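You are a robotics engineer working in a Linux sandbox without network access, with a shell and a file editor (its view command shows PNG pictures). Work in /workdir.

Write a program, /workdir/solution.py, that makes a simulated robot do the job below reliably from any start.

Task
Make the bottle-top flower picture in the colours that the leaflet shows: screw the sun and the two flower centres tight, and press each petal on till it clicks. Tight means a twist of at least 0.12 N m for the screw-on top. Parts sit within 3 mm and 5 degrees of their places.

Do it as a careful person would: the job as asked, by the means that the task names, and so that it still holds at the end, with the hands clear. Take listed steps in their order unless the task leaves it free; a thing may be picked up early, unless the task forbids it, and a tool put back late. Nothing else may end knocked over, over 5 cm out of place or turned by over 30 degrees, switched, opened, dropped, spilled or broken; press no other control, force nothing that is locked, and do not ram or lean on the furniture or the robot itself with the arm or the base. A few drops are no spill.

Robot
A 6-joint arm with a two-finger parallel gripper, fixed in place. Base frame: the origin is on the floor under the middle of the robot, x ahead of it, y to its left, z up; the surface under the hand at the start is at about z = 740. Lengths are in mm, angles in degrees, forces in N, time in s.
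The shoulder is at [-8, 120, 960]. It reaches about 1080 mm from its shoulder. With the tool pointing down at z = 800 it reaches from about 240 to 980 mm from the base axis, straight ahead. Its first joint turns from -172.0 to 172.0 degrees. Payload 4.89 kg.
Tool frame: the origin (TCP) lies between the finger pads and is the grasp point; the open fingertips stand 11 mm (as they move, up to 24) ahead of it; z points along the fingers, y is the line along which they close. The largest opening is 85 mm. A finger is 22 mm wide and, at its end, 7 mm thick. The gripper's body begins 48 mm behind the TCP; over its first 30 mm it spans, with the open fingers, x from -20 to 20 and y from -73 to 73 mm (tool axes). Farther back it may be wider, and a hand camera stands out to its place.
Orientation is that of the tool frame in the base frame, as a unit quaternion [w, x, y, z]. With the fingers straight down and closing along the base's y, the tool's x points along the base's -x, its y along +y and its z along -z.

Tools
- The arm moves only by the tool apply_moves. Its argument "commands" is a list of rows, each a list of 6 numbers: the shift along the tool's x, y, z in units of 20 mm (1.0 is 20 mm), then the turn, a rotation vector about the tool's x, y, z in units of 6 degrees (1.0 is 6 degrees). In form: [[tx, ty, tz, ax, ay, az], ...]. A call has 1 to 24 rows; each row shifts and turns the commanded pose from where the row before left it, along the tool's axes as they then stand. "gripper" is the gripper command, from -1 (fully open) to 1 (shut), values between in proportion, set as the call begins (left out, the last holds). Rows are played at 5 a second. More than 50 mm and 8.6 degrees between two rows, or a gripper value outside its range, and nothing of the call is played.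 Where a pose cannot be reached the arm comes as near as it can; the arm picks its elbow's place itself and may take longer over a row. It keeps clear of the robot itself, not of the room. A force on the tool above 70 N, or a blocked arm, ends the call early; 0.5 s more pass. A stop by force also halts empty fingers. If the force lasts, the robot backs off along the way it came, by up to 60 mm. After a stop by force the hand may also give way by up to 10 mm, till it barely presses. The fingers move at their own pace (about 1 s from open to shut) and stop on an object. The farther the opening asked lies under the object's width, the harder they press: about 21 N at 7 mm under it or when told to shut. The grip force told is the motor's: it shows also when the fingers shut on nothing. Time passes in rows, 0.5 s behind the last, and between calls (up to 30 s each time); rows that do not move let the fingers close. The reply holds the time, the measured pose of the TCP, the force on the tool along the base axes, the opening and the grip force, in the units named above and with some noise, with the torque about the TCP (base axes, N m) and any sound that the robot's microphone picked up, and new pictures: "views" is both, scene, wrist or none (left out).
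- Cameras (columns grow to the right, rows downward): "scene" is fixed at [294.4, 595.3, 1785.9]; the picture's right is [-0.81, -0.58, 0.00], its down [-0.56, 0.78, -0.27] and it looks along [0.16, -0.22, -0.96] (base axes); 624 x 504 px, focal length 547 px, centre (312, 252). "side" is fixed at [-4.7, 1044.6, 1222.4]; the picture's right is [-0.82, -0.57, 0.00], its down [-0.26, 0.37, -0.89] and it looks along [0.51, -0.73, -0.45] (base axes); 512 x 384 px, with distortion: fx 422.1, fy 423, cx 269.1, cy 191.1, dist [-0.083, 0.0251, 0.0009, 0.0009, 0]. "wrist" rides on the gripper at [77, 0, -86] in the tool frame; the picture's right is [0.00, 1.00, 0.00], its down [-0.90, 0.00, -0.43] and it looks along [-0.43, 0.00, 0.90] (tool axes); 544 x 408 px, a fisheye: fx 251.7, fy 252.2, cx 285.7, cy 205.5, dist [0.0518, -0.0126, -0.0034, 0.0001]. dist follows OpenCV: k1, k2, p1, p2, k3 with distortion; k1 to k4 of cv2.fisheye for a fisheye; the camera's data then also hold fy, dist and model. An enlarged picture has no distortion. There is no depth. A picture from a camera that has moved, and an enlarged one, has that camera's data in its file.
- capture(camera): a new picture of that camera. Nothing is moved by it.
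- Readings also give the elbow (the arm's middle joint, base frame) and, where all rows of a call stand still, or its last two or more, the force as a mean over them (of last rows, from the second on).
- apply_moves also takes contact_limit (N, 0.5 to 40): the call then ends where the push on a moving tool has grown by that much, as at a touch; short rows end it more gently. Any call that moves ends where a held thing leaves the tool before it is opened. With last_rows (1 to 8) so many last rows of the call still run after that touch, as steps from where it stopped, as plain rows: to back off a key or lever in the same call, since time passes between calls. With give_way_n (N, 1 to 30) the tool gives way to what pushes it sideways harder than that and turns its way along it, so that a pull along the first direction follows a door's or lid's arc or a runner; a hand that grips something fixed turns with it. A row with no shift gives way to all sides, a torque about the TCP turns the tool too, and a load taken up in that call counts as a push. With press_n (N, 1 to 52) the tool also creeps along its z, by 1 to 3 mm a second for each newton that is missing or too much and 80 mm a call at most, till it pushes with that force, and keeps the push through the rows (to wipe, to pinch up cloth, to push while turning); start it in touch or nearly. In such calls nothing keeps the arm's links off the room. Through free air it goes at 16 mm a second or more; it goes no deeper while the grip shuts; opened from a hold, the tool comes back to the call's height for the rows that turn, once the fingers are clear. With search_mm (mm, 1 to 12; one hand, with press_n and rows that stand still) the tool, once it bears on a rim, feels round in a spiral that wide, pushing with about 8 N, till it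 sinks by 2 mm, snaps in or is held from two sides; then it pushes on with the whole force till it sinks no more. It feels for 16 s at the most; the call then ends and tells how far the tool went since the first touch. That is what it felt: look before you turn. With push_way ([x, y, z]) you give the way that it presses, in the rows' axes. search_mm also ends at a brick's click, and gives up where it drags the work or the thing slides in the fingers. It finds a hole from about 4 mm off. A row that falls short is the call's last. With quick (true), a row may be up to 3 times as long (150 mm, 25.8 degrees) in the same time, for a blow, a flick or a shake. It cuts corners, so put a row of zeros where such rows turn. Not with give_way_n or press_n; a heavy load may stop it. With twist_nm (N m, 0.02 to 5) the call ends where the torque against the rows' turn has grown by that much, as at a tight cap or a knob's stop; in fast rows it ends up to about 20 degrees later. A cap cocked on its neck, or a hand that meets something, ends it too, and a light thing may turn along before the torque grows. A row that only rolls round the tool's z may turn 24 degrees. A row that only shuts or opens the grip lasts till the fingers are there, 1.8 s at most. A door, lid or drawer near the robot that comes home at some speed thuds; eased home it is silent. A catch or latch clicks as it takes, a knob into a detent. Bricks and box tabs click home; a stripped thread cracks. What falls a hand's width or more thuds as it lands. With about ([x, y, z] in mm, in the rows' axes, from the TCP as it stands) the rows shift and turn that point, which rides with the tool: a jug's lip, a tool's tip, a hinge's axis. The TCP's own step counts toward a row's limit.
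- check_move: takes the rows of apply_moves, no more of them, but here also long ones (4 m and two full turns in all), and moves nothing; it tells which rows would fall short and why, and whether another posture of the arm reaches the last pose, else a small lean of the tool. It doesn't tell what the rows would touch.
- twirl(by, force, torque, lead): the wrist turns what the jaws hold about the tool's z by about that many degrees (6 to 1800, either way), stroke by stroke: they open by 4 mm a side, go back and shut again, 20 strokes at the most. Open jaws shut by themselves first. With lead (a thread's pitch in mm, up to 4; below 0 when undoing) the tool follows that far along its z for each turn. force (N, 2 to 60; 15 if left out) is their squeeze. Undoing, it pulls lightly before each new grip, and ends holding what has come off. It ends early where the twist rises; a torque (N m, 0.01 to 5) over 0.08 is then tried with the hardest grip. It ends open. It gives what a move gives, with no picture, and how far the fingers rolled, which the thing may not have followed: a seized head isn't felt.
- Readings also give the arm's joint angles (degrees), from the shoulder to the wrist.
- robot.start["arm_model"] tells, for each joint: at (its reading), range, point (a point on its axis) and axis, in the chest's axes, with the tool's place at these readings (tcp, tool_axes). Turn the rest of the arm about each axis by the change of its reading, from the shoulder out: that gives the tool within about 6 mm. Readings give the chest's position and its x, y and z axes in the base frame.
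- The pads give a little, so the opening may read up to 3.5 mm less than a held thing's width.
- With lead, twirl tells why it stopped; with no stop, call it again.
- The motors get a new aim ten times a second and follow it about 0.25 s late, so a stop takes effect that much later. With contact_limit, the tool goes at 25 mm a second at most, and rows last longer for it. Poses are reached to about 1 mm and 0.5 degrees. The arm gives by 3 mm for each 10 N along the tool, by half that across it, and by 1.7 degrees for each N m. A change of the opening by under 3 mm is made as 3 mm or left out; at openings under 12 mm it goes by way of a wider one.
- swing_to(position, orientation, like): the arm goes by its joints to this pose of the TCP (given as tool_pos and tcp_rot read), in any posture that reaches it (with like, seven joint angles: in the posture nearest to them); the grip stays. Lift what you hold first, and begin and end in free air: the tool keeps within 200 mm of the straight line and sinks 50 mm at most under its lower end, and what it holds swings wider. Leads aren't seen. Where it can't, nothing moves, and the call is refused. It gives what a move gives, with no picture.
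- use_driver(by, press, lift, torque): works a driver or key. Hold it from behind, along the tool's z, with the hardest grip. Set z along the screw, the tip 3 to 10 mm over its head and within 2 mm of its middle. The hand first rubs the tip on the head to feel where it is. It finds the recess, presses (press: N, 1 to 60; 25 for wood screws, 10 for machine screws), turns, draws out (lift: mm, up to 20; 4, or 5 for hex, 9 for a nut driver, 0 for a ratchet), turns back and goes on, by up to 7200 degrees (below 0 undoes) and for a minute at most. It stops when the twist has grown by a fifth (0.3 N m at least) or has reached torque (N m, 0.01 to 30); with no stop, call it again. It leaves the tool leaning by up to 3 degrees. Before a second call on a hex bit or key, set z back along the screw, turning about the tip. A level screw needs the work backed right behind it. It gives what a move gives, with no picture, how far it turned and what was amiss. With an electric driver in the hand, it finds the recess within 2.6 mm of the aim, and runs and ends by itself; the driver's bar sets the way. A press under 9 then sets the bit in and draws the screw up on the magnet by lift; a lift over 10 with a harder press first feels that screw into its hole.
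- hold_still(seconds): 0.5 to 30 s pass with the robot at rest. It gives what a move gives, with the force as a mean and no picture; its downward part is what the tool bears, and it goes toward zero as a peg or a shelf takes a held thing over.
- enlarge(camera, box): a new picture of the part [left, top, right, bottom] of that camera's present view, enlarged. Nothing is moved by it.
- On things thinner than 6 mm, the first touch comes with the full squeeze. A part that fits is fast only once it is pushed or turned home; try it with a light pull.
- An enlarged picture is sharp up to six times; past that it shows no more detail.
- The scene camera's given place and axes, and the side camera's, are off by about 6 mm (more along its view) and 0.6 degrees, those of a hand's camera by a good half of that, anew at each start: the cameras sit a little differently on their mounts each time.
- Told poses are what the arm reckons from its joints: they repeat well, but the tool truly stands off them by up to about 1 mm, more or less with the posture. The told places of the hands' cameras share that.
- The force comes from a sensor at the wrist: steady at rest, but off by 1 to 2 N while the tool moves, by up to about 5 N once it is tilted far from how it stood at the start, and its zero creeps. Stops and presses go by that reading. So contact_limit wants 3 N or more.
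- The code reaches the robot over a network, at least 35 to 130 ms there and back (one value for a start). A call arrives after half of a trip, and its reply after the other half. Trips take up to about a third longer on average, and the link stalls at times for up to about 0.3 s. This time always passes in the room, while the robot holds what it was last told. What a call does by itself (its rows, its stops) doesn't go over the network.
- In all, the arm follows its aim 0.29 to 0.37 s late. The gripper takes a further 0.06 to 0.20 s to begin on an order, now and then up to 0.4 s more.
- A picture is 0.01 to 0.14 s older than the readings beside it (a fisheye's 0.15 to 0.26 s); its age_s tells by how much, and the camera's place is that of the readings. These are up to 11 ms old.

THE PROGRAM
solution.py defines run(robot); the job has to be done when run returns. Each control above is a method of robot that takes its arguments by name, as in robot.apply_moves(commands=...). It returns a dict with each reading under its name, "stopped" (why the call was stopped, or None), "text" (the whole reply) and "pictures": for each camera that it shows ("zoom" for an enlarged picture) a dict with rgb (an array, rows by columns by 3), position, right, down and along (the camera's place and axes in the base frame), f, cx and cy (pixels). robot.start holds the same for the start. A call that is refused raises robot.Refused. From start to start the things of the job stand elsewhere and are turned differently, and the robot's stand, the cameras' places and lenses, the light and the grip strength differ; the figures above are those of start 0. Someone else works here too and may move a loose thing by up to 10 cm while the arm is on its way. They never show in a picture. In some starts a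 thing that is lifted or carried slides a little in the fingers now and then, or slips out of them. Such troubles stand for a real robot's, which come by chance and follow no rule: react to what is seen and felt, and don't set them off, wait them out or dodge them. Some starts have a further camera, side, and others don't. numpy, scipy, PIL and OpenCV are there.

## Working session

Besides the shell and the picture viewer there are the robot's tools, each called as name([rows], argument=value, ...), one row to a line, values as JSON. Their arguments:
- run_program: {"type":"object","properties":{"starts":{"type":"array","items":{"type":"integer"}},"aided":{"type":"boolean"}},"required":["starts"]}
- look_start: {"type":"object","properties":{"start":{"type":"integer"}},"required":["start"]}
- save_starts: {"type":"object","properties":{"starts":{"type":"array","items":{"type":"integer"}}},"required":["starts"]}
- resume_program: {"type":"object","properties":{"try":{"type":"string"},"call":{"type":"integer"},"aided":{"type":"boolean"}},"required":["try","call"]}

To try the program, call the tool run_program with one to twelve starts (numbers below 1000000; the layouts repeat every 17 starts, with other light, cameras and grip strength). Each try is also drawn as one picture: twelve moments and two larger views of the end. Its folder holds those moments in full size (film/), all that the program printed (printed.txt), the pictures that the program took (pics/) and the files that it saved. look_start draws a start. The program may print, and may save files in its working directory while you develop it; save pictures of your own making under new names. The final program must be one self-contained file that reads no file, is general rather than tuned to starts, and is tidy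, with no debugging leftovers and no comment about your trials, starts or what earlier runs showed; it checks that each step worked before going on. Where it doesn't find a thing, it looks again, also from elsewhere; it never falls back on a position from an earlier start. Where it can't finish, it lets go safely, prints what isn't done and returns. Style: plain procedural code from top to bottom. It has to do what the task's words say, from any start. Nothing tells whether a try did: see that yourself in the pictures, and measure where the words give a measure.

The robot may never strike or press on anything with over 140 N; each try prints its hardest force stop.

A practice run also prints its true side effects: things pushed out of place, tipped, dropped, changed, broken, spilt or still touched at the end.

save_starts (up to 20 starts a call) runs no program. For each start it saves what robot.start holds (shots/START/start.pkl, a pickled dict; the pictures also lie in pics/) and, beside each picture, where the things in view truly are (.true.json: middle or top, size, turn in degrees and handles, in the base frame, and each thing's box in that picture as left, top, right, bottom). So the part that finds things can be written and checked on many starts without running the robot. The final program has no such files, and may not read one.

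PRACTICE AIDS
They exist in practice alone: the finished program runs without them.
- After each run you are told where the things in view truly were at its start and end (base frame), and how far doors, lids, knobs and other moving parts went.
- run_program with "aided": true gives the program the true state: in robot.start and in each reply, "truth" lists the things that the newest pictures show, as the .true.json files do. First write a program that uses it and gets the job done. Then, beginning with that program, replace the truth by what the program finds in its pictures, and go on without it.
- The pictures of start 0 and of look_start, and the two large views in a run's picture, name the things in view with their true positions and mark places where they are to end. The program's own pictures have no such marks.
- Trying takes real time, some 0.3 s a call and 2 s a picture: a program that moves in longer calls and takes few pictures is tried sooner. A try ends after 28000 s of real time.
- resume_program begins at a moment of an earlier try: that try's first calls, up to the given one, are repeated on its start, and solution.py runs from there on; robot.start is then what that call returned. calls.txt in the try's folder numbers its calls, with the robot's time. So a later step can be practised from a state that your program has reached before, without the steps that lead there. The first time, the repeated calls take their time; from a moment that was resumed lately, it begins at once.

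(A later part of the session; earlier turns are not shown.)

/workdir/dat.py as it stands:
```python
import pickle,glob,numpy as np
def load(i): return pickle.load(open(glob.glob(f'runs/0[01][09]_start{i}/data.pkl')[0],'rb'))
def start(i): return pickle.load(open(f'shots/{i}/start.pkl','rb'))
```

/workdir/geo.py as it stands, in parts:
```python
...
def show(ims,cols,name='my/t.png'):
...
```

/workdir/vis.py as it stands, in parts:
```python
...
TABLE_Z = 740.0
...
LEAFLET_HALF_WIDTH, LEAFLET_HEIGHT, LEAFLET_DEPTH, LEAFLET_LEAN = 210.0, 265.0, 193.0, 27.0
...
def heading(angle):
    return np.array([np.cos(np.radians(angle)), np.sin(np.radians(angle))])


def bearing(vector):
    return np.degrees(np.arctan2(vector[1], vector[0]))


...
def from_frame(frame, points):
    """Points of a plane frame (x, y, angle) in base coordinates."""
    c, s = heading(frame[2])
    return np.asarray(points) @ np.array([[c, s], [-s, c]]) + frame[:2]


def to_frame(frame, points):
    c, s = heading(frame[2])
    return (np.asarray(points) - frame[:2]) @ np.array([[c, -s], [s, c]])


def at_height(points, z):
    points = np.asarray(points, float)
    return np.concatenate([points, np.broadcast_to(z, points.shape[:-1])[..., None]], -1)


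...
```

```bash
cd /workdir && cat > t5.py <<'E'
from vis import *
from dat import *
np.set_printoptions(precision=0,suppress=True,linewidth=200)
SHOULDER = np.array([60.0, 0.0, 960.0])
WRIST_ASIDE, WRIST_LINK, TOOL_LENGTH = 134.0, 100.0, 242.0
FING=np.array([(0,s*y,z,r) for s in (1,-1) for y,z,r in ((20,12,14),(24,-10,15),(37,-29,17),(45,-51,17),(53,-73,17))],float)
BODY=np.array([(0,0,-60,30),(0,0,-100,42),(0,0,-140,42),(0,0,-180,42),(0,0,-242,52),(0,0,-275,50),(84,0,-100,27),(55,0,-130,25)],float)
HAND=np.vstack([FING,BODY])
def rot(p): return Rotation.from_euler('ZYX',p[:,3:]+[0,180,0],degrees=True).as_matrix()
def ev(poses,leaflet):
    axes=rot(poses); along=axes[...,2]; wrist=poses[:,:3]-TOOL_LENGTH*along; out=(wrist-SHOULDER).T
    swing=bearing(out)-np.degrees(np.arcsin(np.minimum(WRIST_ASIDE/np.hypot(out[0],out[1]),1)))
    left=at_height(heading(swing+90).T,0.); link=np.cross(along,left); link/=np.linalg.norm(link,axis=1,keepdims=True)
    roll=np.degrees(np.arctan2((link*axes[...,1]).sum(1),-(link*axes[...,0]).sum(1)))
    k=wrist-WRIST_LINK*link; f=k-WRIST_ASIDE*left; reach=np.linalg.norm(f-SHOULDER,axis=1)
    C=np.concatenate([poses[:,None,:3]+np.einsum('nij,kj->nki',axes,HAND[:,:3]),np.stack([k,(k+f)/2,f,f-30*left,f+.12*(SHOULDER-f)],1)],1)
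    r=np.r_[HAND[:,3],[55]*5]
    q=to_frame(leaflet,C[...,:2]); h=C[...,2]-TABLE_Z; c,s=heading(LEAFLET_LEAN)
    d=np.max([h*s-q[...,0]*c,h-265,q[...,0]-193],0); e=np.abs(q[...,1])-210
    dist=np.hypot(np.maximum(d,0),np.maximum(e,0))+np.minimum(np.maximum(d,e),0)-r
    return reach,roll,dist.min(1),(h-r)[:,6:].min(1),(q[...,0]+r).max(1)
for i in range(17):
    D=load(i); L=[t for t in D['truth'] if 'leaflet' in t['name']][0]
    f=np.array([*L['centre'][:2],L['yaw']+90]); f[:2]=from_frame(f,[-96.5,0])
    for t in D['caps']:
        c=np.array(t['centre'][:2],float); o=[]
        for rolls in ((0,),(-15,-8,0,8,15)):
            A=np.array(list(itertools.product(range(-180,180,5),range(-60,61,5),rolls)),float)
            P=np.c_[np.zeros((len(A),3)),A]; R=rot(P); th=np.radians(A[:,1])
            tip=np.c_[np.tile(c,(len(A),1)),742.5+11*np.abs(np.sin(th))]
            P[:,:3]=tip-24*R[...,2]
            reach,roll,cl,low,far=ev(P,f)
            ok=(reach<810)&(abs(roll)<168)&(low>30)
            sc=np.where(ok,np.minimum(cl,25)-0.3*abs(A[:,1])-.6*abs(A[:,2]),-999); k=sc.argmax(); o.append((A[k],int(cl[k]),int(reach[k]),int(roll[k]),int(low[k]),int(far[k])))
        if o[0][1]<25 or o[0][0][1]!=0: print(i,to_frame(f,c),*o[0],'|',*o[1])
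E
python3 t5.py
```

```text
0 [-321.  118.] [-180.  -60.    0.] 78 689 -165 -25 -12 | [-180.  -60.  -15.] 80 732 -164 -27 -2
0 [ -87. -249.] [-180.  -60.    0.] -3 795 179 -25 221 | [-180.  -60.  -15.] -75 800 -178 -27 217
0 [-174. -427.] [-180.  -60.    0.] 178 711 172 -25 134 | [-180.  -60.  -15.] 103 698 174 -27 129
0 [-35. 230.] [-180.  -60.    0.] -75 994 -165 -25 273 | [-180.  -60.  -15.] -59 1033 -165 -27 277
0 [-232. -225.] [-180.  -60.    0.] 7 651 179 -25 76 | [-180.  -60.  -15.] 1 660 -177 -27 72
0 [-84. 279.] [-180.  -60.    0.] -90 977 -163 -25 226 | [-180.  -60.  -15.] -69 1021 -163 -27 237
0 [-349.  206.] [-180.  -60.    0.] 104 718 -161 -25 -27 | [-180.  -60.  -15.] 109 769 -160 -27 -13
0 [-142. -278.] [-180.  -60.    0.] 27 737 177 -25 166 | [-180.  -60.  -15.] -46 740 -179 -27 161
0 [ 21. 272.] [-180.  -60.    0.] -76 1063 -165 -25 329 | [-180.  -60.  -15.] -84 1103 -164 -27 334
0 [-355. -161.] [-180.  -60.    0.] 108 540 -177 -25 -45 | [-180.  -60.  -15.] 110 560 -174 -27 -50
0 [-293. -285.] [-180.  -60.    0.] 86 584 176 -25 15 | [-180.  -60.  -15.] 56 587 179 -27 10
0 [-406.  340.] [-180.  -60.    0.] 148 770 -153 -25 -59 | [-180.  -60.  -15.] 141 832 -155 -27 -47
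0 [-332.  316.] [-180.  -60.    0.] 92 805 -157 -25 4 | [-180.  -60.  -15.] 81 862 -157 -27 16
1 [-244.  196.] [-180.  -60.    0.] 9 896 -167 -25 67 | [-180.  -60.  -15.] 33 933 -166 -27 72
1 [-364. -232.] [-180.  -60.    0.] 117 616 178 -25 -54 | [-180.  -60.  -15.] 124 622 -178 -27 -66
1 [ -17. -261.] [-180.  -60.    0.] -21 960 177 -25 291 | [-180.  -60.  -15.] -79 958 179 -27 279
1 [-330. -136.] [-180.  -60.    0.] 86 672 -177 -25 -21 | [-180.  -60.  -15.] 94 687 -175 -27 -32
1 [-228. -400.] [-180.  -60.    0.] 136 744 172 -25 81 | [-180.  -60.  -15.] 66 731 174 -27 69
1 [-132.  192.] [-180.  -60.    0.] -61 989 -168 -25 176 | [-180.  -60.  -15.] -57 1022 -167 -27 174
1 [-170.  254.] [-180.  -60.    0.] -30 990 -166 -25 143 | [-180.  -60.  -15.] -34 1028 -165 -27 148
1 [ -70. -357.] [-180.  -60.    0.] 75 903 174 -25 238 | [-180.  -60.  -15.] 10 893 176 -27 227
1 [-395.  116.] [-180.  -60.    0.] 144 724 -167 -25 -85 | [-180.  -60.  -15.] 152 763 -165 -27 -77
1 [-386. -380.] [-180.  -60.    0.] 196 583 171 -25 -76 | [-180.  -60.  -15.] 161 571 174 -27 -88
1 [  45. -354.] [-180.  -60.    0.] 71 1019 175 -25 353 | [-180.  -60.  -15.] 12 1010 176 -27 342
1 [-354.   -3.] [-180.  -60.    0.] 107 699 -172 -25 -44 | [-180.  -60.  -15.] 115 727 -170 -27 -56
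1 [-73. 147.] [-180.  -60.    0.] -88 1020 -170 -25 236 | [-180.  -60.  -15.] -91 1048 -169 -27 224
2 [-180.  288.] [-180.  -60.    0.] -26 1022 -164 -25 139 | [-180.  -60.  -15.] -32 1063 -164 -27 145
2 [-389.  -40.] [-180.  -60.    0.] 139 669 -172 -25 -79 | [-180.  -60.  -15.] 145 698 -170 -27 -90
2 [-364. -365.] [-180.  -60.    0.] 174 618 173 -25 -55 | [-180.  -60.  -15.] 138 611 176 -27 -65
2 [-416.  247.] [-180.  -60.    0.] 167 811 -161 -25 -82 | [-180.  -60.  -15.] 163 861 -160 -27 -75
2 [-100. -393.] [-180.  -60.    0.] 118 887 174 -25 209 | [-180.  -60.  -15.] 51 877 176 -27 199
2 [-108.  318.] [-180.  -60.    0.] -89 1098 -164 -25 210 | [-180.  -60.  -15.] -38 1138 -164 -27 214
2 [-359.   46.] [-180.  -60.    0.] 112 737 -169 -25 -50 | [-180.  -60.  -15.] 119 771 -167 -27 -54
2 [-140. -298.] [-180.  -60.    0.] 32 848 177 -25 168 | [-180.  -60.  -15.] -43 847 179 -27 158
2 [-79. 251.] [-180.  -60.    0.] -86 1085 -167 -25 229 | [-180.  -60.  -15.] -82 1121 -166 -27 234
2 [  23. -306.] [-180.  -60.    0.] 24 1012 177 -25 331 | [-180.  -60.  -15.] -31 1009 179 -27 321
2 [-281. -315.] [-180.  -60.    0.] 86 705 176 -25 27 | [-180.  -60.  -15.] 52 703 178 -27 17
2 [-255.  263.] [-180.  -60.    0.] 38 946 -164 -25 66 | [-180.  -60.  -15.] 32 989 -163 -27 72
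2 [-345.  100.] [-180.  -60.    0.] 100 777 -167 -25 -36 | [-180.  -60.  -15.] 107 815 -166 -27 -32
3 [-317.   -4.] [-180.  -60.    0.] 75 635 -170 -25 -8 | [-180.  -60.  -15.] 82 669 -168 -27 -15
3 [  -9. -253.] [-180.  -60.    0.] -28 857 178 -25 299 | [-180.  -60.  -15.] -82 859 -179 -27 289
3 [ 114. -302.] [-180.  -60.    0.] 20 976 177 -25 422 | [-180.  -60.  -15.] -2 973 179 -27 412
3 [-100.  367.] [-180.  -60.    0.] -61 1031 -161 -25 231 | [-180.  -60.  -15.] -5 1078 -161 -27 236
3 [ -56. -350.] [-180.  -60.    0.] 68 802 175 -25 252 | [-180.  -60.  -15.] 7 796 177 -27 242
3 [-174.  368.] [-180.  -60.    0.] -49 976 -160 -25 163 | [-180.  -60.  -15.] 17 1027 -160 -27 169
3 [-339.  157.] [-180.  -60.    0.] 94 711 -163 -25 -14 | [-180.  -60.  -15.] 102 758 -162 -27 -6
3 [-363. -144.] [-180.  -60.    0.] 116 532 -176 -25 -54 | [-180.  -60.  -15.] 122 554 -173 -27 -64
3 [-372.   33.] [-180.  -60.    0.] 124 608 -167 -25 -63 | [-180.  -60.  -15.] 130 648 -165 -27 -56
3 [-171. -239.] [-180.  -60.    0.] -25 696 179 -25 137 | [-180.  -60.  -15.] -47 702 -178 -27 127
3 [-203. -300.] [-180.  -60.    0.] 38 656 176 -25 105 | [-180.  -60.  -15.] -18 656 179 -27 95
3 [-177.  229.] [-180.  -60.    0.] -30 884 -164 -25 144 | [-180.  -60.  -15.] -37 928 -163 -27 150
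3 [-305.  281.] [-180.  -60.    0.] 66 820 -159 -25 33 | [-180.  -60.  -15.] 60 872 -159 -27 40
4 [-304.  314.] [-180.  -60.    0.] 80 848 -160 -25 17 | [-180.  -60.  -15.] 68 899 -160 -27 31
4 [  42. -297.] [-180.  -60.    0.] 22 987 177 -25 349 | [-180.  -60.  -15.] -15 985 179 -27 346
4 [-147. -239.] [-180.  -60.    0.] -7 798 178 -25 161 | [-180.  -60.  -15.] -75 801 -178 -27 158
4 [-377.  118.] [-180.  -60.    0.] 129 674 -166 -25 -69 | [-180.  -60.  -15.] 130 716 -164 -27 -66
4 [-250. -308.] [-180.  -60.    0.] 83 693 175 -25 58 | [-180.  -60.  -15.] 26 690 178 -27 55
4 [-66. 268.] [-180.  -60.    0.] -82 1022 -165 -25 242 | [-180.  -60.  -15.] -72 1061 -165 -27 244
4 [-300.  246.] [-180.  -60.    0.] 62 810 -162 -25 11 | [-180.  -60.  -15.] 74 857 -162 -27 24
4 [-226. -249.] [-180.  -60.    0.] 22 717 178 -25 82 | [-180.  -60.  -15.] -5 720 -179 -27 79
4 [-226.  249.] [-180.  -60.    0.] 0 874 -164 -25 82 | [-180.  -60.  -15.] 13 918 -163 -27 93
4 [-143. -404.] [-180.  -60.    0.] 149 809 173 -25 165 | [-180.  -60.  -15.] 84 797 175 -27 161
4 [-115. -324.] [-180.  -60.    0.] 67 831 176 -25 193 | [-180.  -60.  -15.] 4 826 178 -27 190
4 [-192.  310.] [-180.  -60.    0.] -10 936 -162 -25 120 | [-180.  -60.  -15.] -21 982 -162 -27 133
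4 [ 93. 258.] [-180.  -60.    0.] -61 1160 -167 -25 401 | [-180.  -60.  -15.] -53 1194 -166 -27 398
5 [-102.  267.] [-180.  -60.    0.] -84 992 -166 -25 207 | [-180.  -60.  -15.] -91 1029 -165 -27 211
5 [-284. -215.] [-180.  -60.    0.] 46 648 178 -25 24 | [-180.  -60.  -15.] 51 652 -179 -27 15
5 [  74. -277.] [-180.  -60.    0.] -3 1006 176 -25 382 | [-180.  -60.  -15.] -26 1001 178 -27 373
5 [-336.   -1.] [-180.  -60.    0.] 92 655 -172 -25 -27 | [-180.  -60.  -15.] 97 683 -170 -27 -36
5 [ -90. -309.] [-180.  -60.    0.] 39 839 175 -25 218 | [-180.  -60.  -15.] -28 833 177 -27 209
5 [-390.   -3.] [-180.  -60.    0.] 139 606 -172 -25 -80 | [-180.  -60.  -15.] 145 635 -169 -27 -89
5 [-348.   58.] [-180.  -60.    0.] 102 672 -170 -25 -38 | [-180.  -60.  -15.] 107 705 -168 -27 -47
5 [-154. -285.] [-180.  -60.    0.] 23 776 175 -25 155 | [-180.  -60.  -15.] -52 772 178 -27 146
5 [-208.  238.] [-180.  -60.    0.] -10 885 -166 -25 101 | [-180.  -60.  -15.] 0 925 -165 -27 109
5 [-130. -212.] [-180.  -60.    0.] -50 805 178 -25 179 | [-180.  -60.  -15.] -86 807 -179 -27 170
5 [-346. -213.] [-180.  -60.    0.] 100 587 177 -25 -36 | [-180.  -60.  -15.] 106 592 -178 -27 -45
5 [-430.  160.] [-180.  -60.    0.] 176 657 -164 -25 -114 | [-180.  -60.  -15.] 183 703 -163 -27 -103
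5 [-286.  303.] [-180.  -60.    0.] 62 861 -162 -25 38 | [-180.  -60.  -15.] 55 908 -162 -27 46
6 [-116.  342.] [-180.  -60.    0.] -82 944 -164 -25 202 | [-180.  -60.  -15.] -14 985 -164 -27 208
6 [ -33. -262.] [-180.  -60.    0.] -19 825 175 -25 275 | [-180.  -60.  -15.] -74 818 177 -27 265
6 [-338.  -99.] [-180.  -60.    0.] 93 540 -178 -25 -28 | [-180.  -60.  -15.] 100 555 -175 -27 -39
6 [ 35. 264.] [-180.  -60.    0.] -86 1030 -169 -25 343 | [-180.  -60.  -15.] -89 1062 -167 -27 337
6 [  -8. -314.] [-180.  -60.    0.] 32 851 173 -25 300 | [-180.  -60.  -15.] -30 840 175 -27 290
6 [-259.  332.] [-180.  -60.    0.] 35 823 -162 -25 69 | [-180.  -60.  -15.] 35 871 -161 -27 76
6 [-226.  252.] [-180.  -60.    0.] 14 800 -165 -25 87 | [-180.  -60.  -15.] 12 842 -164 -27 95
6 [-186. -274.] [-180.  -60.    0.] 10 670 173 -25 123 | [-180.  -60.  -15.] -35 662 176 -27 112
6 [-328.  166.] [-180.  -60.    0.] 85 665 -167 -25 -19 | [-180.  -60.  -15.] 96 706 -165 -27 -10
6 [-102. -295.] [-180.  -60.    0.] 23 755 173 -25 206 | [-180.  -60.  -15.] -47 745 175 -27 196
6 [-295. -361.] [-180.  -60.    0.] 130 564 168 -25 13 | [-180.  -60.  -15.] 82 545 170 -27 3
6 [-436.  263.] [-180.  -60.    0.] 185 645 -160 -25 -99 | [-180.  -60.  -15.] 176 699 -159 -27 -89
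6 [-379.   17.] [-180.  -60.    0.] 130 543 -172 -25 -69 | [-180.  -60.  -15.] 136 574 -169 -27 -80
7 [-34. 246.] [-180.  -60.    0.] -66 994 -168 -25 283 | [-180.  -60.  -15.] -46 1026 -167 -27 280
7 [-433. -142.] [-180.  -60.    0.] 180 440 -177 -25 -126 | [-180.  -60.  -15.] 195 464 -173 -27 -145
7 [  47. -334.] [-180.  -60.    0.] 37 866 173 -25 352 | [-180.  -60.  -15.] -28 854 175 -27 333
7 [-242.  326.] [-180.  -60.    0.] 5 889 -162 -25 103 | [-180.  -60.  -15.] 32 936 -162 -27 100
7 [-158. -217.] [-180.  -60.    0.] -64 679 177 -25 148 | [-180.  -60.  -15.] -49 680 -179 -27 129
7 [-202.  416.] [-180.  -60.    0.] 26 983 -161 -25 149 | [-180.  -60.  -15.] 91 1032 -161 -27 145
7 [-114.  262.] [-180.  -60.    0.] -90 940 -167 -25 212 | [-180.  -60.  -15.] -64 977 -166 -27 209
7 [ -93. -285.] [-180.  -60.    0.] -10 731 174 -25 213 | [-180.  -60.  -15.] -86 724 177 -27 194
7 [-20. 398.] [-180.  -60.    0.] -53 1100 -165 -25 314 | [-180.  -60.  -15.] 10 1140 -164 -27 310
7 [ -89. -194.] [-180.  -60.    0.] -100 752 178 -25 217 | [-180.  -60.  -15.] -96 754 -179 -27 197
7 [-186. -394.] [-180.  -60.    0.] 98 628 169 -25 120 | [-180.  -60.  -15.] 27 610 171 -27 100
7 [-309.  227.] [-180.  -60.    0.] 70 770 -164 -25 30 | [-180.  -60.  -15.] 70 816 -163 -27 29
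7 [-167.  259.] [-180.  -60.    0.] -47 897 -166 -25 163 | [-180.  -60.  -15.] -45 936 -165 -27 160
8 [-188.  355.] [-180.  -60.    0.] -35 979 -160 -25 148 | [-180.  -60.  -15.] 5 1029 -160 -27 153
8 [-333. -224.] [-180.  -60.    0.] 89 564 179 -25 -23 | [-180.  -60.  -15.] 95 576 -176 -27 -33
8 [-105. -233.] [-180.  -60.    0.] -33 789 179 -25 203 | [-180.  -60.  -15.] -99 794 -178 -27 193
8 [-275.  357.] [-180.  -60.    0.] 35 917 -158 -25 68 | [-180.  -60.  -15.] 51 971 -159 -27 74
8 [-381.  -39.] [-180.  -60.    0.] 132 586 -171 -25 -71 | [-180.  -60.  -15.] 138 620 -168 -27 -81
8 [ 22. 358.] [-180.  -60.    0.] -89 1145 -164 -25 343 | [-180.  -60.  -15.] -52 1187 -163 -27 347
8 [-359.  234.] [-180.  -60.    0.] 114 770 -160 -25 -22 | [-180.  -60.  -15.] 109 822 -160 -27 -14
8 [ -80. -168.] [-180.  -60.    0.] -94 827 -178 -25 229 | [-180.  -60.  -15.] -103 838 -176 -27 219
8 [-416.  233.] [-180.  -60.    0.] 161 729 -158 -25 -73 | [-180.  -60.  -15.] 154 784 -158 -27 -65
8 [-268. -176.] [-180.  -60.    0.] 31 639 -178 -25 40 | [-180.  -60.  -15.] 38 654 -175 -27 30
8 [-169. -262.] [-180.  -60.    0.] -3 721 178 -25 139 | [-180.  -60.  -15.] -50 725 -178 -27 129
8 [-355.   42.] [-180.  -60.    0.] 109 651 -168 -25 -46 | [-180.  -60.  -15.] 115 690 -166 -27 -41
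8 [-349.  154.] [-180.  -60.    0.] 103 724 -163 -25 -25 | [-180.  -60.  -15.] 112 770 -162 -27 -17
9 [-71. 318.] [-180.  -60.    0.] -85 912 -166 -25 238 | [-180.  -60.  -15.] -54 949 -165 -27 238
9 [-232. -273.] [-180.  -60.    0.] 37 617 171 -25 76 | [-180.  -60.  -15.] 2 604 173 -27 70
9 [-328. -280.] [-180.  -60.    0.] 106 521 169 -25 -18 | [-180.  -60.  -15.] 87 506 171 -27 -24
9 [ 71. 248.] [-180.  -60.    0.] -74 1008 -170 -25 379 | [-180.  -60.  -15.] -68 1037 -169 -27 373
9 [-210. -209.] [-180.  -60.    0.] -18 635 174 -25 98 | [-180.  -60.  -15.] -17 630 176 -27 92
9 [-365.  314.] [-180.  -60.    0.] 134 665 -161 -25 -41 | [-180.  -60.  -15.] 122 716 -160 -27 -28
9 [-246.  293.] [-180.  -60.    0.] 42 748 -165 -25 62 | [-180.  -60.  -15.] 31 791 -163 -27 73
9 [-165. -279.] [-180.  -60.    0.] 25 686 171 -25 143 | [-180.  -60.  -15.] -49 673 174 -27 137
9 [-287.   10.] [-180.  -60.    0.] 48 585 -176 -25 21 | [-180.  -60.  -15.] 51 606 -173 -27 15
9 [ -15. -278.] [-180.  -60.    0.] 1 837 173 -25 293 | [-180.  -60.  -15.] -57 826 175 -27 287
9 [  68. -265.] [-180.  -60.    0.] -11 920 174 -25 377 | [-180.  -60.  -15.] -35 910 176 -27 370
9 [-276.  221.] [-180.  -60.    0.] 38 683 -167 -25 32 | [-180.  -60.  -15.] 66 723 -165 -27 34
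9 [-174.  340.] [-180.  -60.    0.] -23 835 -164 -25 135 | [-180.  -60.  -15.] -22 878 -163 -27 146
10 [-131.  255.] [-180.  -60.    0.] -69 945 -165 -25 187 | [-180.  -60.  -15.] -74 985 -164 -27 192
10 [-218. -443.] [-180.  -60.    0.] 177 657 169 -25 90 | [-180.  -60.  -15.] 103 639 171 -27 79
10 [-309. -349.] [-180.  -60.    0.] 125 561 172 -25 0 | [-180.  -60.  -15.] 86 554 175 -27 -11
10 [-194.  229.] [-180.  -60.    0.] -18 878 -165 -25 126 | [-180.  -60.  -15.] -19 920 -164 -27 131
10 [ -23. -259.] [-180.  -60.    0.] -23 857 177 -25 286 | [-180.  -60.  -15.] -80 857 179 -27 274
10 [-42. 247.] [-180.  -60.    0.] -77 1014 -167 -25 268 | [-180.  -60.  -15.] -45 1050 -166 -27 272
10 [-36.   0.] [-180.  -60.    0.] -106 906 -174 -25 273 | [-180.  -60.  -15.] -111 926 -172 -27 261
10 [-107. -400.] [-180.  -60.    0.] 120 767 172 -25 202 | [-180.  -60.  -15.] 54 754 174 -27 190
10 [-115.  333.] [-180.  -60.    0.] -91 1004 -163 -25 211 | [-180.  -60.  -15.] -17 1048 -163 -27 215
10 [-157. -351.] [-180.  -60.    0.] 81 715 174 -25 151 | [-180.  -60.  -15.] 5 707 176 -27 139
10 [-269. -259.] [-180.  -60.    0.] 41 609 177 -25 40 | [-180.  -60.  -15.] 40 612 -179 -27 28
10 [-259.  188.] [-180.  -60.    0.] 23 800 -165 -25 59 | [-180.  -60.  -15.] 38 842 -164 -27 66
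10 [-330.  201.] [-180.  -60.    0.] 86 754 -163 -25 -1 | [-180.  -60.  -15.] 92 800 -162 -27 4
11 [ -7. 281.] [-180.  -60.    0.] -76 998 178 -25 301 | [-180.  -60.  -15.] -70 997 -179 -27 288
11 [-224. -233.] [-180.  -60.    0.] -6 850 159 -25 84 | [-180.  -60.  -15.] 1 805 158 -27 71
11 [ -40. -267.] [-180.  -60.    0.] -37 1036 162 -25 268 | [-180.  -60.  -15.] -66 994 161 -27 256
11 [ 41. 341.] [-180.  -60.    0.] -40 1054 179 -25 349 | [-180.  -60.  -15.] 0 1057 -178 -27 336
11 [-265. -326.] [-180.  -60.    0.] 79 854 155 -25 43 | [-180.  -60.  -15.] 41 801 152 -27 30
11 [-410.  -19.] [-180.  -60.    0.] 158 600 164 -25 -101 | [-180.  -60.  -15.] 167 570 165 -27 -114
11 [-363.  246.] [-180.  -60.    0.] 123 636 176 -25 -54 | [-180.  -60.  -15.] 166 637 179 -27 -67
11 [-167. -301.] [-180.  -60.    0.] 27 931 158 -25 141 | [-180.  -60.  -15.] -48 883 156 -27 128
11 [-176.  393.] [-180.  -60.    0.] 33 851 -178 -25 132 | [-180.  -60.  -15.] 68 862 -175 -27 119
11 [-148. -391.] [-180.  -60.    0.] 94 990 156 -25 160 | [-180.  -60.  -15.] 40 937 153 -27 147
11 [-355. -128.] [-180.  -60.    0.] 109 686 160 -25 -46 | [-180.  -60.  -15.] 118 645 160 -27 -59
11 [-168.  282.] [-180.  -60.    0.] 32 837 178 -25 140 | [-180.  -60.  -15.] 36 839 -179 -27 128
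11 [-272.  210.] [-180.  -60.    0.] 36 724 175 -25 36 | [-180.  -60.  -15.] 80 720 178 -27 23
12 [-307.   36.] [-180.  -60.    0.] 66 664 -168 -25 1 | [-180.  -60.  -15.] 73 701 -166 -27 3
12 [ -18. -247.] [-180.  -60.    0.] -34 844 179 -25 290 | [-180.  -60.  -15.] -87 847 -178 -27 280
12 [ -82. -233.] [-180.  -60.    0.] -32 782 179 -25 226 | [-180.  -60.  -15.] -101 787 -178 -27 216
12 [  3. 273.] [-180.  -60.    0.] -72 1056 -165 -25 317 | [-180.  -60.  -15.] -76 1095 -165 -27 322
12 [-312.  -64.] [-180.  -60.    0.] 71 609 -172 -25 -3 | [-180.  -60.  -15.] 77 639 -170 -27 -13
12 [-111.  296.] [-180.  -60.    0.] -88 978 -163 -25 214 | [-180.  -60.  -15.] -58 1022 -162 -27 220
12 [-155.  244.] [-180.  -60.    0.] -51 910 -163 -25 167 | [-180.  -60.  -15.] -57 954 -163 -27 173
12 [  57. -283.] [-180.  -60.    0.] 1 916 178 -25 366 | [-180.  -60.  -15.] -21 915 -179 -27 356
12 [-310.  225.] [-180.  -60.    0.] 70 778 -161 -25 22 | [-180.  -60.  -15.] 69 828 -160 -27 30
12 [-402. -133.] [-180.  -60.    0.] 151 497 -175 -25 -93 | [-180.  -60.  -15.] 157 524 -171 -27 -103
12 [-179. -371.] [-180.  -60.    0.] 106 672 174 -25 129 | [-180.  -60.  -15.] 29 665 176 -27 119
12 [-31. 342.] [-180.  -60.    0.] -53 1069 -163 -25 293 | [-180.  -60.  -15.] -56 1112 -163 -27 298
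12 [-154.  386.] [-180.  -60.    0.] -40 1003 -159 -25 184 | [-180.  -60.  -15.] 35 1054 -160 -27 190
13 [-170.  217.] [-180.  -60.    0.] 59 835 164 -25 53 | [-180.  -60.  -15.] 106 801 165 -27 -6
13 [-250. -342.] [-180.  -60.    0.] 91 629 127 -25 -26 | [-180.  -60.  -15.] 129 555 108 -27 -89
13 [-233. -267.] [-180.  -60.    0.] 76 641 135 -25 -9 | [-180.  -60.  -15.] 114 568 121 -27 -73
13 [-16. 327.] [-180.  -60.    0.] 60 1025 166 -25 207 | [-180.  -60.  -15.] 100 993 166 -27 155
13 [-358. -321.] [-180.  -60.    0.] 188 514 124 -25 -134 | [-180.  -60.  -15.] 226 443 105 -27 -198
13 [-321.  101.] [-180.  -60.    0.] 170 643 161 -25 -97 | [-180.  -60.  -15.] 193 606 162 -27 -161
13 [-365.  204.] [-180.  -60.    0.] 221 660 167 -25 -138 | [-180.  -60.  -15.] 259 636 168 -27 -182
13 [ -45. -453.] [-180.  -60.    0.] 0 854 124 -25 178 | [-180.  -60.  -15.] -36 779 104 -27 115
13 [-337.  319.] [-180.  -60.    0.] 203 755 171 -25 -88 | [-180.  -60.  -15.] 256 738 172 -27 -133
13 [ -52. -335.] [-180.  -60.    0.] -85 831 133 -25 171 | [-180.  -60.  -15.] -31 755 118 -27 108
13 [-310. -181.] [-180.  -60.    0.] 145 566 141 -25 -87 | [-180.  -60.  -15.] 183 499 132 -27 -150
13 [-336.  -79.] [-180.  -60.    0.] 168 560 150 -25 -112 | [-180.  -60.  -15.] 206 504 146 -27 -176
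13 [-267.  242.] [-180.  -60.    0.] 137 764 167 -25 -41 | [-180.  -60.  -15.] 184 738 168 -27 -87
14 [-48. 206.] [-180.  -60.    0.] -86 1058 -167 -25 261 | [-180.  -60.  -15.] -72 1094 -166 -27 263
14 [-254. -397.] [-180.  -60.    0.] 149 688 174 -25 55 | [-180.  -60.  -15.] 82 681 176 -27 46
14 [-210. -269.] [-180.  -60.    0.] 15 741 179 -25 99 | [-180.  -60.  -15.] -15 746 -178 -27 90
14 [-178.  243.] [-180.  -60.    0.] -27 969 -164 -25 140 | [-180.  -60.  -15.] -33 1011 -163 -27 147
14 [-360. -157.] [-180.  -60.    0.] 113 617 -176 -25 -51 | [-180.  -60.  -15.] 119 637 -173 -27 -60
14 [-102.  281.] [-180.  -60.    0.] -87 1053 -164 -25 215 | [-180.  -60.  -15.] -80 1095 -164 -27 221
14 [-104.  210.] [-180.  -60.    0.] -83 1011 -166 -25 204 | [-180.  -60.  -15.] -90 1049 -165 -27 210
14 [-138. -351.] [-180.  -60.    0.] 89 806 176 -25 170 | [-180.  -60.  -15.] 13 802 178 -27 161
14 [-258.  245.] [-180.  -60.    0.] 30 906 -162 -25 66 | [-180.  -60.  -15.] 31 952 -162 -27 74
14 [-330. -265.] [-180.  -60.    0.] 97 620 179 -25 -21 | [-180.  -60.  -15.] 92 627 -178 -27 -30
14 [-462. -247.] [-180.  -60.    0.] 207 491 179 -25 -153 | [-180.  -60.  -15.] 210 505 -176 -27 -162
14 [-204.  302.] [-180.  -60.    0.] -11 983 -162 -25 122 | [-180.  -60.  -15.] -18 1030 -162 -27 129
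14 [-406.   62.] [-180.  -60.    0.] 153 676 -166 -25 -96 | [-180.  -60.  -15.] 159 718 -164 -27 -86
15 [102. 286.] [-180.  -60.    0.] -25 1134 -166 -25 412 | [-180.  -60.  -15.] -23 1171 -165 -27 416
15 [-177. -288.] [-180.  -60.    0.] 23 665 177 -25 132 | [-180.  -60.  -15.] -43 667 -179 -27 122
15 [ -26. -310.] [-180.  -60.    0.] 28 814 176 -25 282 | [-180.  -60.  -15.] -27 813 179 -27 272
15 [-303.  256.] [-180.  -60.    0.] 65 794 -159 -25 35 | [-180.  -60.  -15.] 58 847 -159 -27 42
15 [-101. -292.] [-180.  -60.    0.] 26 740 177 -25 207 | [-180.  -60.  -15.] -49 740 179 -27 197
15 [-347.   45.] [-180.  -60.    0.] 102 623 -167 -25 -38 | [-180.  -60.  -15.] 108 664 -165 -27 -28
15 [-323.  191.] [-180.  -60.    0.] 80 735 -161 -25 8 | [-180.  -60.  -15.] 82 785 -161 -27 16
15 [-199. -358.] [-180.  -60.    0.] 95 636 174 -25 109 | [-180.  -60.  -15.] 21 631 177 -27 99
15 [-164.  225.] [-180.  -60.    0.] -42 880 -164 -25 157 | [-180.  -60.  -15.] -48 923 -163 -27 163
15 [-322. -174.] [-180.  -60.    0.] 79 544 -177 -25 -12 | [-180.  -60.  -15.] 85 563 -174 -27 -22
15 [-309.  -84.] [-180.  -60.    0.] 68 590 -173 -25 0 | [-180.  -60.  -15.] 74 618 -170 -27 -10
15 [-77. 228.] [-180.  -60.    0.] -78 953 -165 -25 238 | [-180.  -60.  -15.] -74 993 -164 -27 244
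15 [-230.  205.] [-180.  -60.    0.] -2 815 -163 -25 94 | [-180.  -60.  -15.] 6 861 -162 -27 101
16 [-167.  338.] [-180.  -60.    0.] 0 934 -173 -25 142 | [-180.  -60.  -15.] 7 954 -172 -27 129
16 [-226. -297.] [-180.  -60.    0.] 36 827 165 -25 82 | [-180.  -60.  -15.] 3 795 165 -27 69
16 [  93. -274.] [-180.  -60.    0.] -10 1137 169 -25 401 | [-180.  -60.  -15.] -33 1111 170 -27 388
16 [-22. 275.] [-180.  -60.    0.] -66 1050 -176 -25 286 | [-180.  -60.  -15.] -60 1063 -174 -27 273
16 [  90. -381.] [-180.  -60.    0.] 96 1158 166 -25 399 | [-180.  -60.  -15.] 38 1126 166 -27 386
16 [-479.   38.] [-180.  -60.    0.] 219 544 176 -25 -170 | [-180.  -60.  -15.] 229 546 179 -27 -183
16 [-337.  131.] [-180.  -60.    0.] 93 705 -179 -25 -28 | [-180.  -60.  -15.] 102 714 -177 -27 -41
16 [-327. -327.] [-180.  -60.    0.] 119 738 162 -25 -18 | [-180.  -60.  -15.] 95 700 161 -27 -31
16 [-66. 185.] [-180.  -60.    0.] -65 984 -178 -25 242 | [-180.  -60.  -15.] -67 991 -176 -27 229
16 [ -65. -305.] [-180.  -60.    0.] 8 988 167 -25 243 | [-180.  -60.  -15.] -45 958 167 -27 230
16 [ -47. -402.] [-180.  -60.    0.] 100 1032 164 -25 261 | [-180.  -60.  -15.] 33 995 164 -27 249
16 [-259.  186.] [-180.  -60.    0.] 23 795 -178 -25 49 | [-180.  -60.  -15.] 55 807 -175 -27 37
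16 [-169.  176.] [-180.  -60.    0.] -56 881 -178 -25 139 | [-180.  -60.  -15.] -4 890 -176 -27 126
```

```bash
cd /workdir && sed -i 's/(h-r)\[:,6:\]/(h-r)[:,10:]/; s/if o\[0\]\[1\]<25 or o\[0\]\[0\]\[1\]!=0:/if o[0][1]<22 or abs(o[0][0][1])>20:/' t5.py && python3 t5.py | head -24
```

```text
4 [ 93. 258.] [175.  45.   0.] -5 809 -148 39 102 | [175.  45.   0.] -5 809 -148 39 102
8 [ 22. 358.] [-130.   30.    0.] 60 801 165 50 56 | [-130.   30.    0.] 60 801 165 50 56
15 [102. 286.] [170.  50.   0.] 21 805 -142 34 109 | [170.  50.   0.] 21 805 -142 34 109
16 [  93. -274.] [ 30. -25.   0.] 26 795 -58 53 113 | [ 30. -25.   0.] 26 795 -58 53 113
```

```bash
cd /workdir && sed -n '1,/return reach,roll/p' t5.py > t5lib.py && cat > t6.py <<'E'
from t5lib import *
for i,k in ((4,12),(15,0)):
    D=load(i); L=[t for t in D['truth'] if 'leaflet' in t['name']][0]
    f=np.array([*L['centre'][:2],L['yaw']+90]); f[:2]=from_frame(f,[-96.5,0]); c=np.array(D['caps'][k]['centre'][:2],float)
    for rolls in ((0,),(-10,10),(-20,20)):
      for rmax,fl in ((810,30),(814,30),(814,18)):
        A=np.array(list(itertools.product(np.arange(140,220,1.5),np.arange(20,75,1.5),rolls)),float)
        P=np.c_[np.zeros((len(A),3)),A]; R=rot(P); th=np.radians(A[:,1])
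        tip=np.c_[np.tile(c,(len(A),1)),742.5+11*np.abs(np.sin(th))]
        P[:,:3]=tip-24*R[...,2]
        reach,roll,cl,low,far=ev(P,f); ok=(reach<rmax)&(abs(roll)<170)&(low>fl); j=np.where(ok,cl,-99).argmax()
        print(i,rmax,fl,A[j],round(cl[j],1),int(roll[j]),int(low[j]))
E
python3 t6.py; python3 - <<'E'
import sys; sys.path.insert(0,'/workdir')
import os; os.chdir('/workdir')
from dat import *
from geo import *
s=start(4); D=load(4)
show([s['pictures']['scene']['rgb'],s['pictures']['side']['rgb'],start(15)['pictures']['side']['rgb']],3)
E
```

```text
4 810 30 [174.  54.   0.] -3.3 -151 30
4 814 30 [173.  54.   0.] -1.4 -150 30
4 814 18 [173.  58.   0.] -0.9 -152 25
4 810 30 [161.  52.  10.] -1.5 -142 32
4 814 30 [160.  53.  10.] 0.9 -141 31
4 814 18 [160.  53.  10.] 0.9 -141 31
4 810 30 [148.  47.  20.] 0.5 -131 34
4 814 30 [146.  48.  20.] 3.2 -131 33
4 814 18 [146.  48.  20.] 3.2 -131 33
15 810 30 [168.  54.   0.] 25.5 -142 30
15 814 30 [167.  54.   0.] 27.8 -140 30
15 814 18 [167.  56.   0.] 28.0 -141 28
15 810 30 [155.  50.  10.] 27.1 -131 34
15 814 30 [154.  50.  10.] 29.2 -129 34
15 814 18 [154.  50.  10.] 29.2 -129 34
15 810 30 [142.  47.  20.] 29.8 -122 34
15 814 30 [140.  47.  20.] 31.7 -120 34
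15 814 18 [140.  47.  20.] 31.7 -120 34
```

View /workdir/my/t.png

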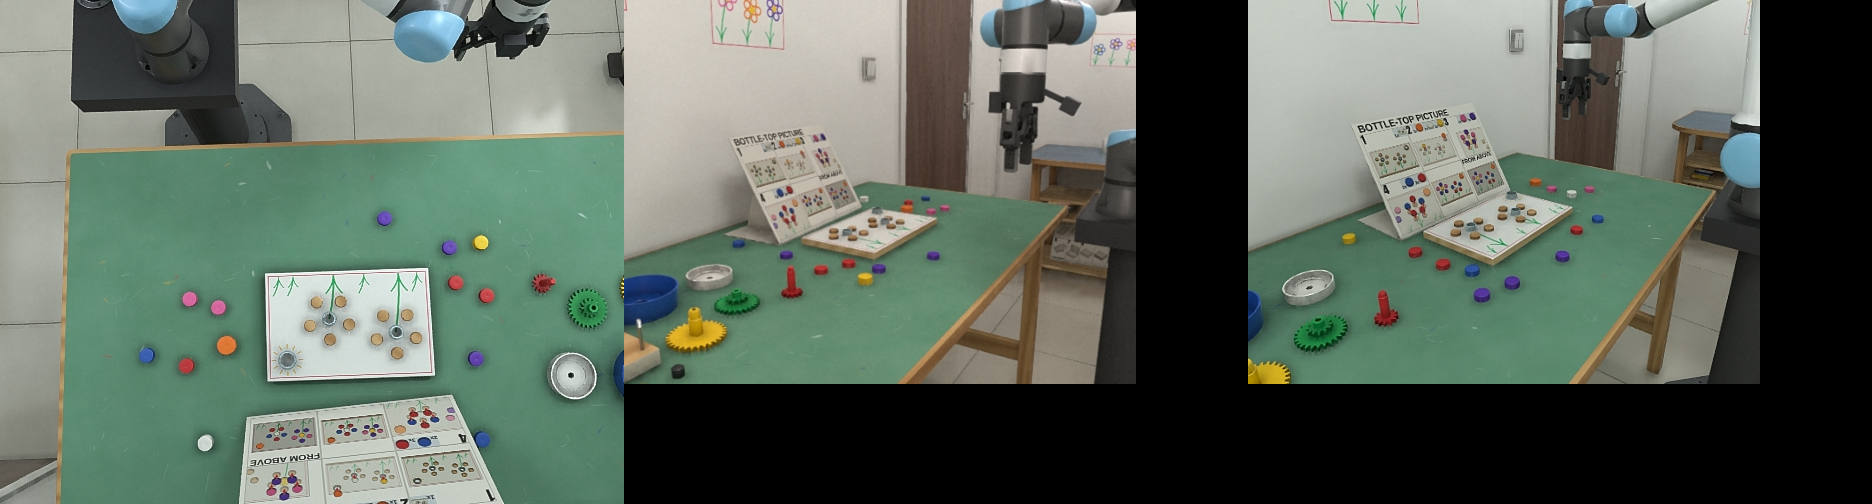

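```bash
cd /workdir && cat > t7.py <<'E'
import t5lib
from t5lib import *
FING=np.array([(0,s*y,z,r) for s in (1,-1) for y,z,r in ((0,12,13),(5,-10,14),(18,-28,17),(33,-48,17),(47,-68,17))],float)
t5lib.HAND=np.vstack([FING,BODY,[(-45,0,-100,25)]])
D=load(4); L=[t for t in D['truth'] if 'leaflet' in t['name']][0]
f=np.array([*L['centre'][:2],L['yaw']+90]); f[:2]=from_frame(f,[-96.5,0]); c=np.array(D['caps'][12]['centre'][:2],float)
A=np.array(list(itertools.product(np.arange(-180,180,4),np.arange(-64,65,4),np.arange(-64,65,4))),float)
P=np.c_[np.zeros((len(A),3)),A]; R=rot(P)
drop=11*abs(R[:,2,0])+7*abs(R[:,2,1])
for d in (0,30,60,-30,-60,-90):
    tip=np.c_[np.tile(c+29*heading(d),(len(A),1)),742.5+drop]; P[:,:3]=tip-24.4*R[...,2]
    reach,roll,cl,low,far=ev(P,f)
    kn=(P[:,None,2]+R[:,2]@FING[[2,3,4,7,8,9],:3].T).min(1)-740-12
    ok=(reach<812)&(abs(roll)<168)&(low>25)&(kn>14); j=np.where(ok,cl,-99).argmax()
    print(d,A[j],round(cl[j],1),int(roll[j]),int(low[j]),int(kn[j]),np.round(R[j,:,2]*100))
t5lib.HAND=HAND
A=np.array(list(itertools.product(np.arange(-180,180,3),np.arange(-60,61,3),(0,))),float); P=np.c_[np.zeros((len(A),3)),A]; R=rot(P); th=np.radians(A[:,1])
for dx in (0,-15,-30):
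  o=[]
  for dy in (0,10,20,30):
    tip=np.c_[np.tile(c+[dx,dy],(len(A),1)),742.5+11*np.abs(np.sin(th))]+R[...,0]*[1,1,0]*np.sign(R[:,2,:1])*np.minimum(abs(A[:,1:2])/4,11); P[:,:3]=tip-24*R[...,2]
    reach,roll,cl,low,far=ev(P,f); ok=(reach<812)&(abs(roll)<168)&(low>25); j=np.where(ok,cl,-99).argmax(); o.append((int(cl[j]),A[j,:2]))
  print(dx,o)
E
python3 t7.py
```

```text
0 [-112.   28.  -44.] 0.3 147 35 22 [ 77.   5. -64.]
30 [-108.   32.  -48.] 5.8 146 29 19 [ 82.  11. -57.]
60 [-112.   32.  -44.] 21.0 150 33 21 [ 79.   9. -61.]
-30 [84. -4. 52.] 4.1 -59 30 14 [ 79.  -4. -61.]
-60 [-100.    0.  -52.] 7.9 122 29 14 [ 78. -14. -62.]
-90 [-112.    8.  -52.] 9.2 138 30 15 [ 76. -22. -61.]
0 [(-6, array([177.,  57.])), (0, array([-180.,   54.])), (2, array([-177.,   54.])), (6, array([-174.,   54.]))]
-15 [(4, array([171.,  57.])), (9, array([174.,  57.])), (15, array([177.,  57.])), (20, array([-180.,   54.]))]
-30 [(10, array([165.,  54.])), (16, array([168.,  51.])), (23, array([174.,  57.])), (29, array([177.,  57.]))]
```

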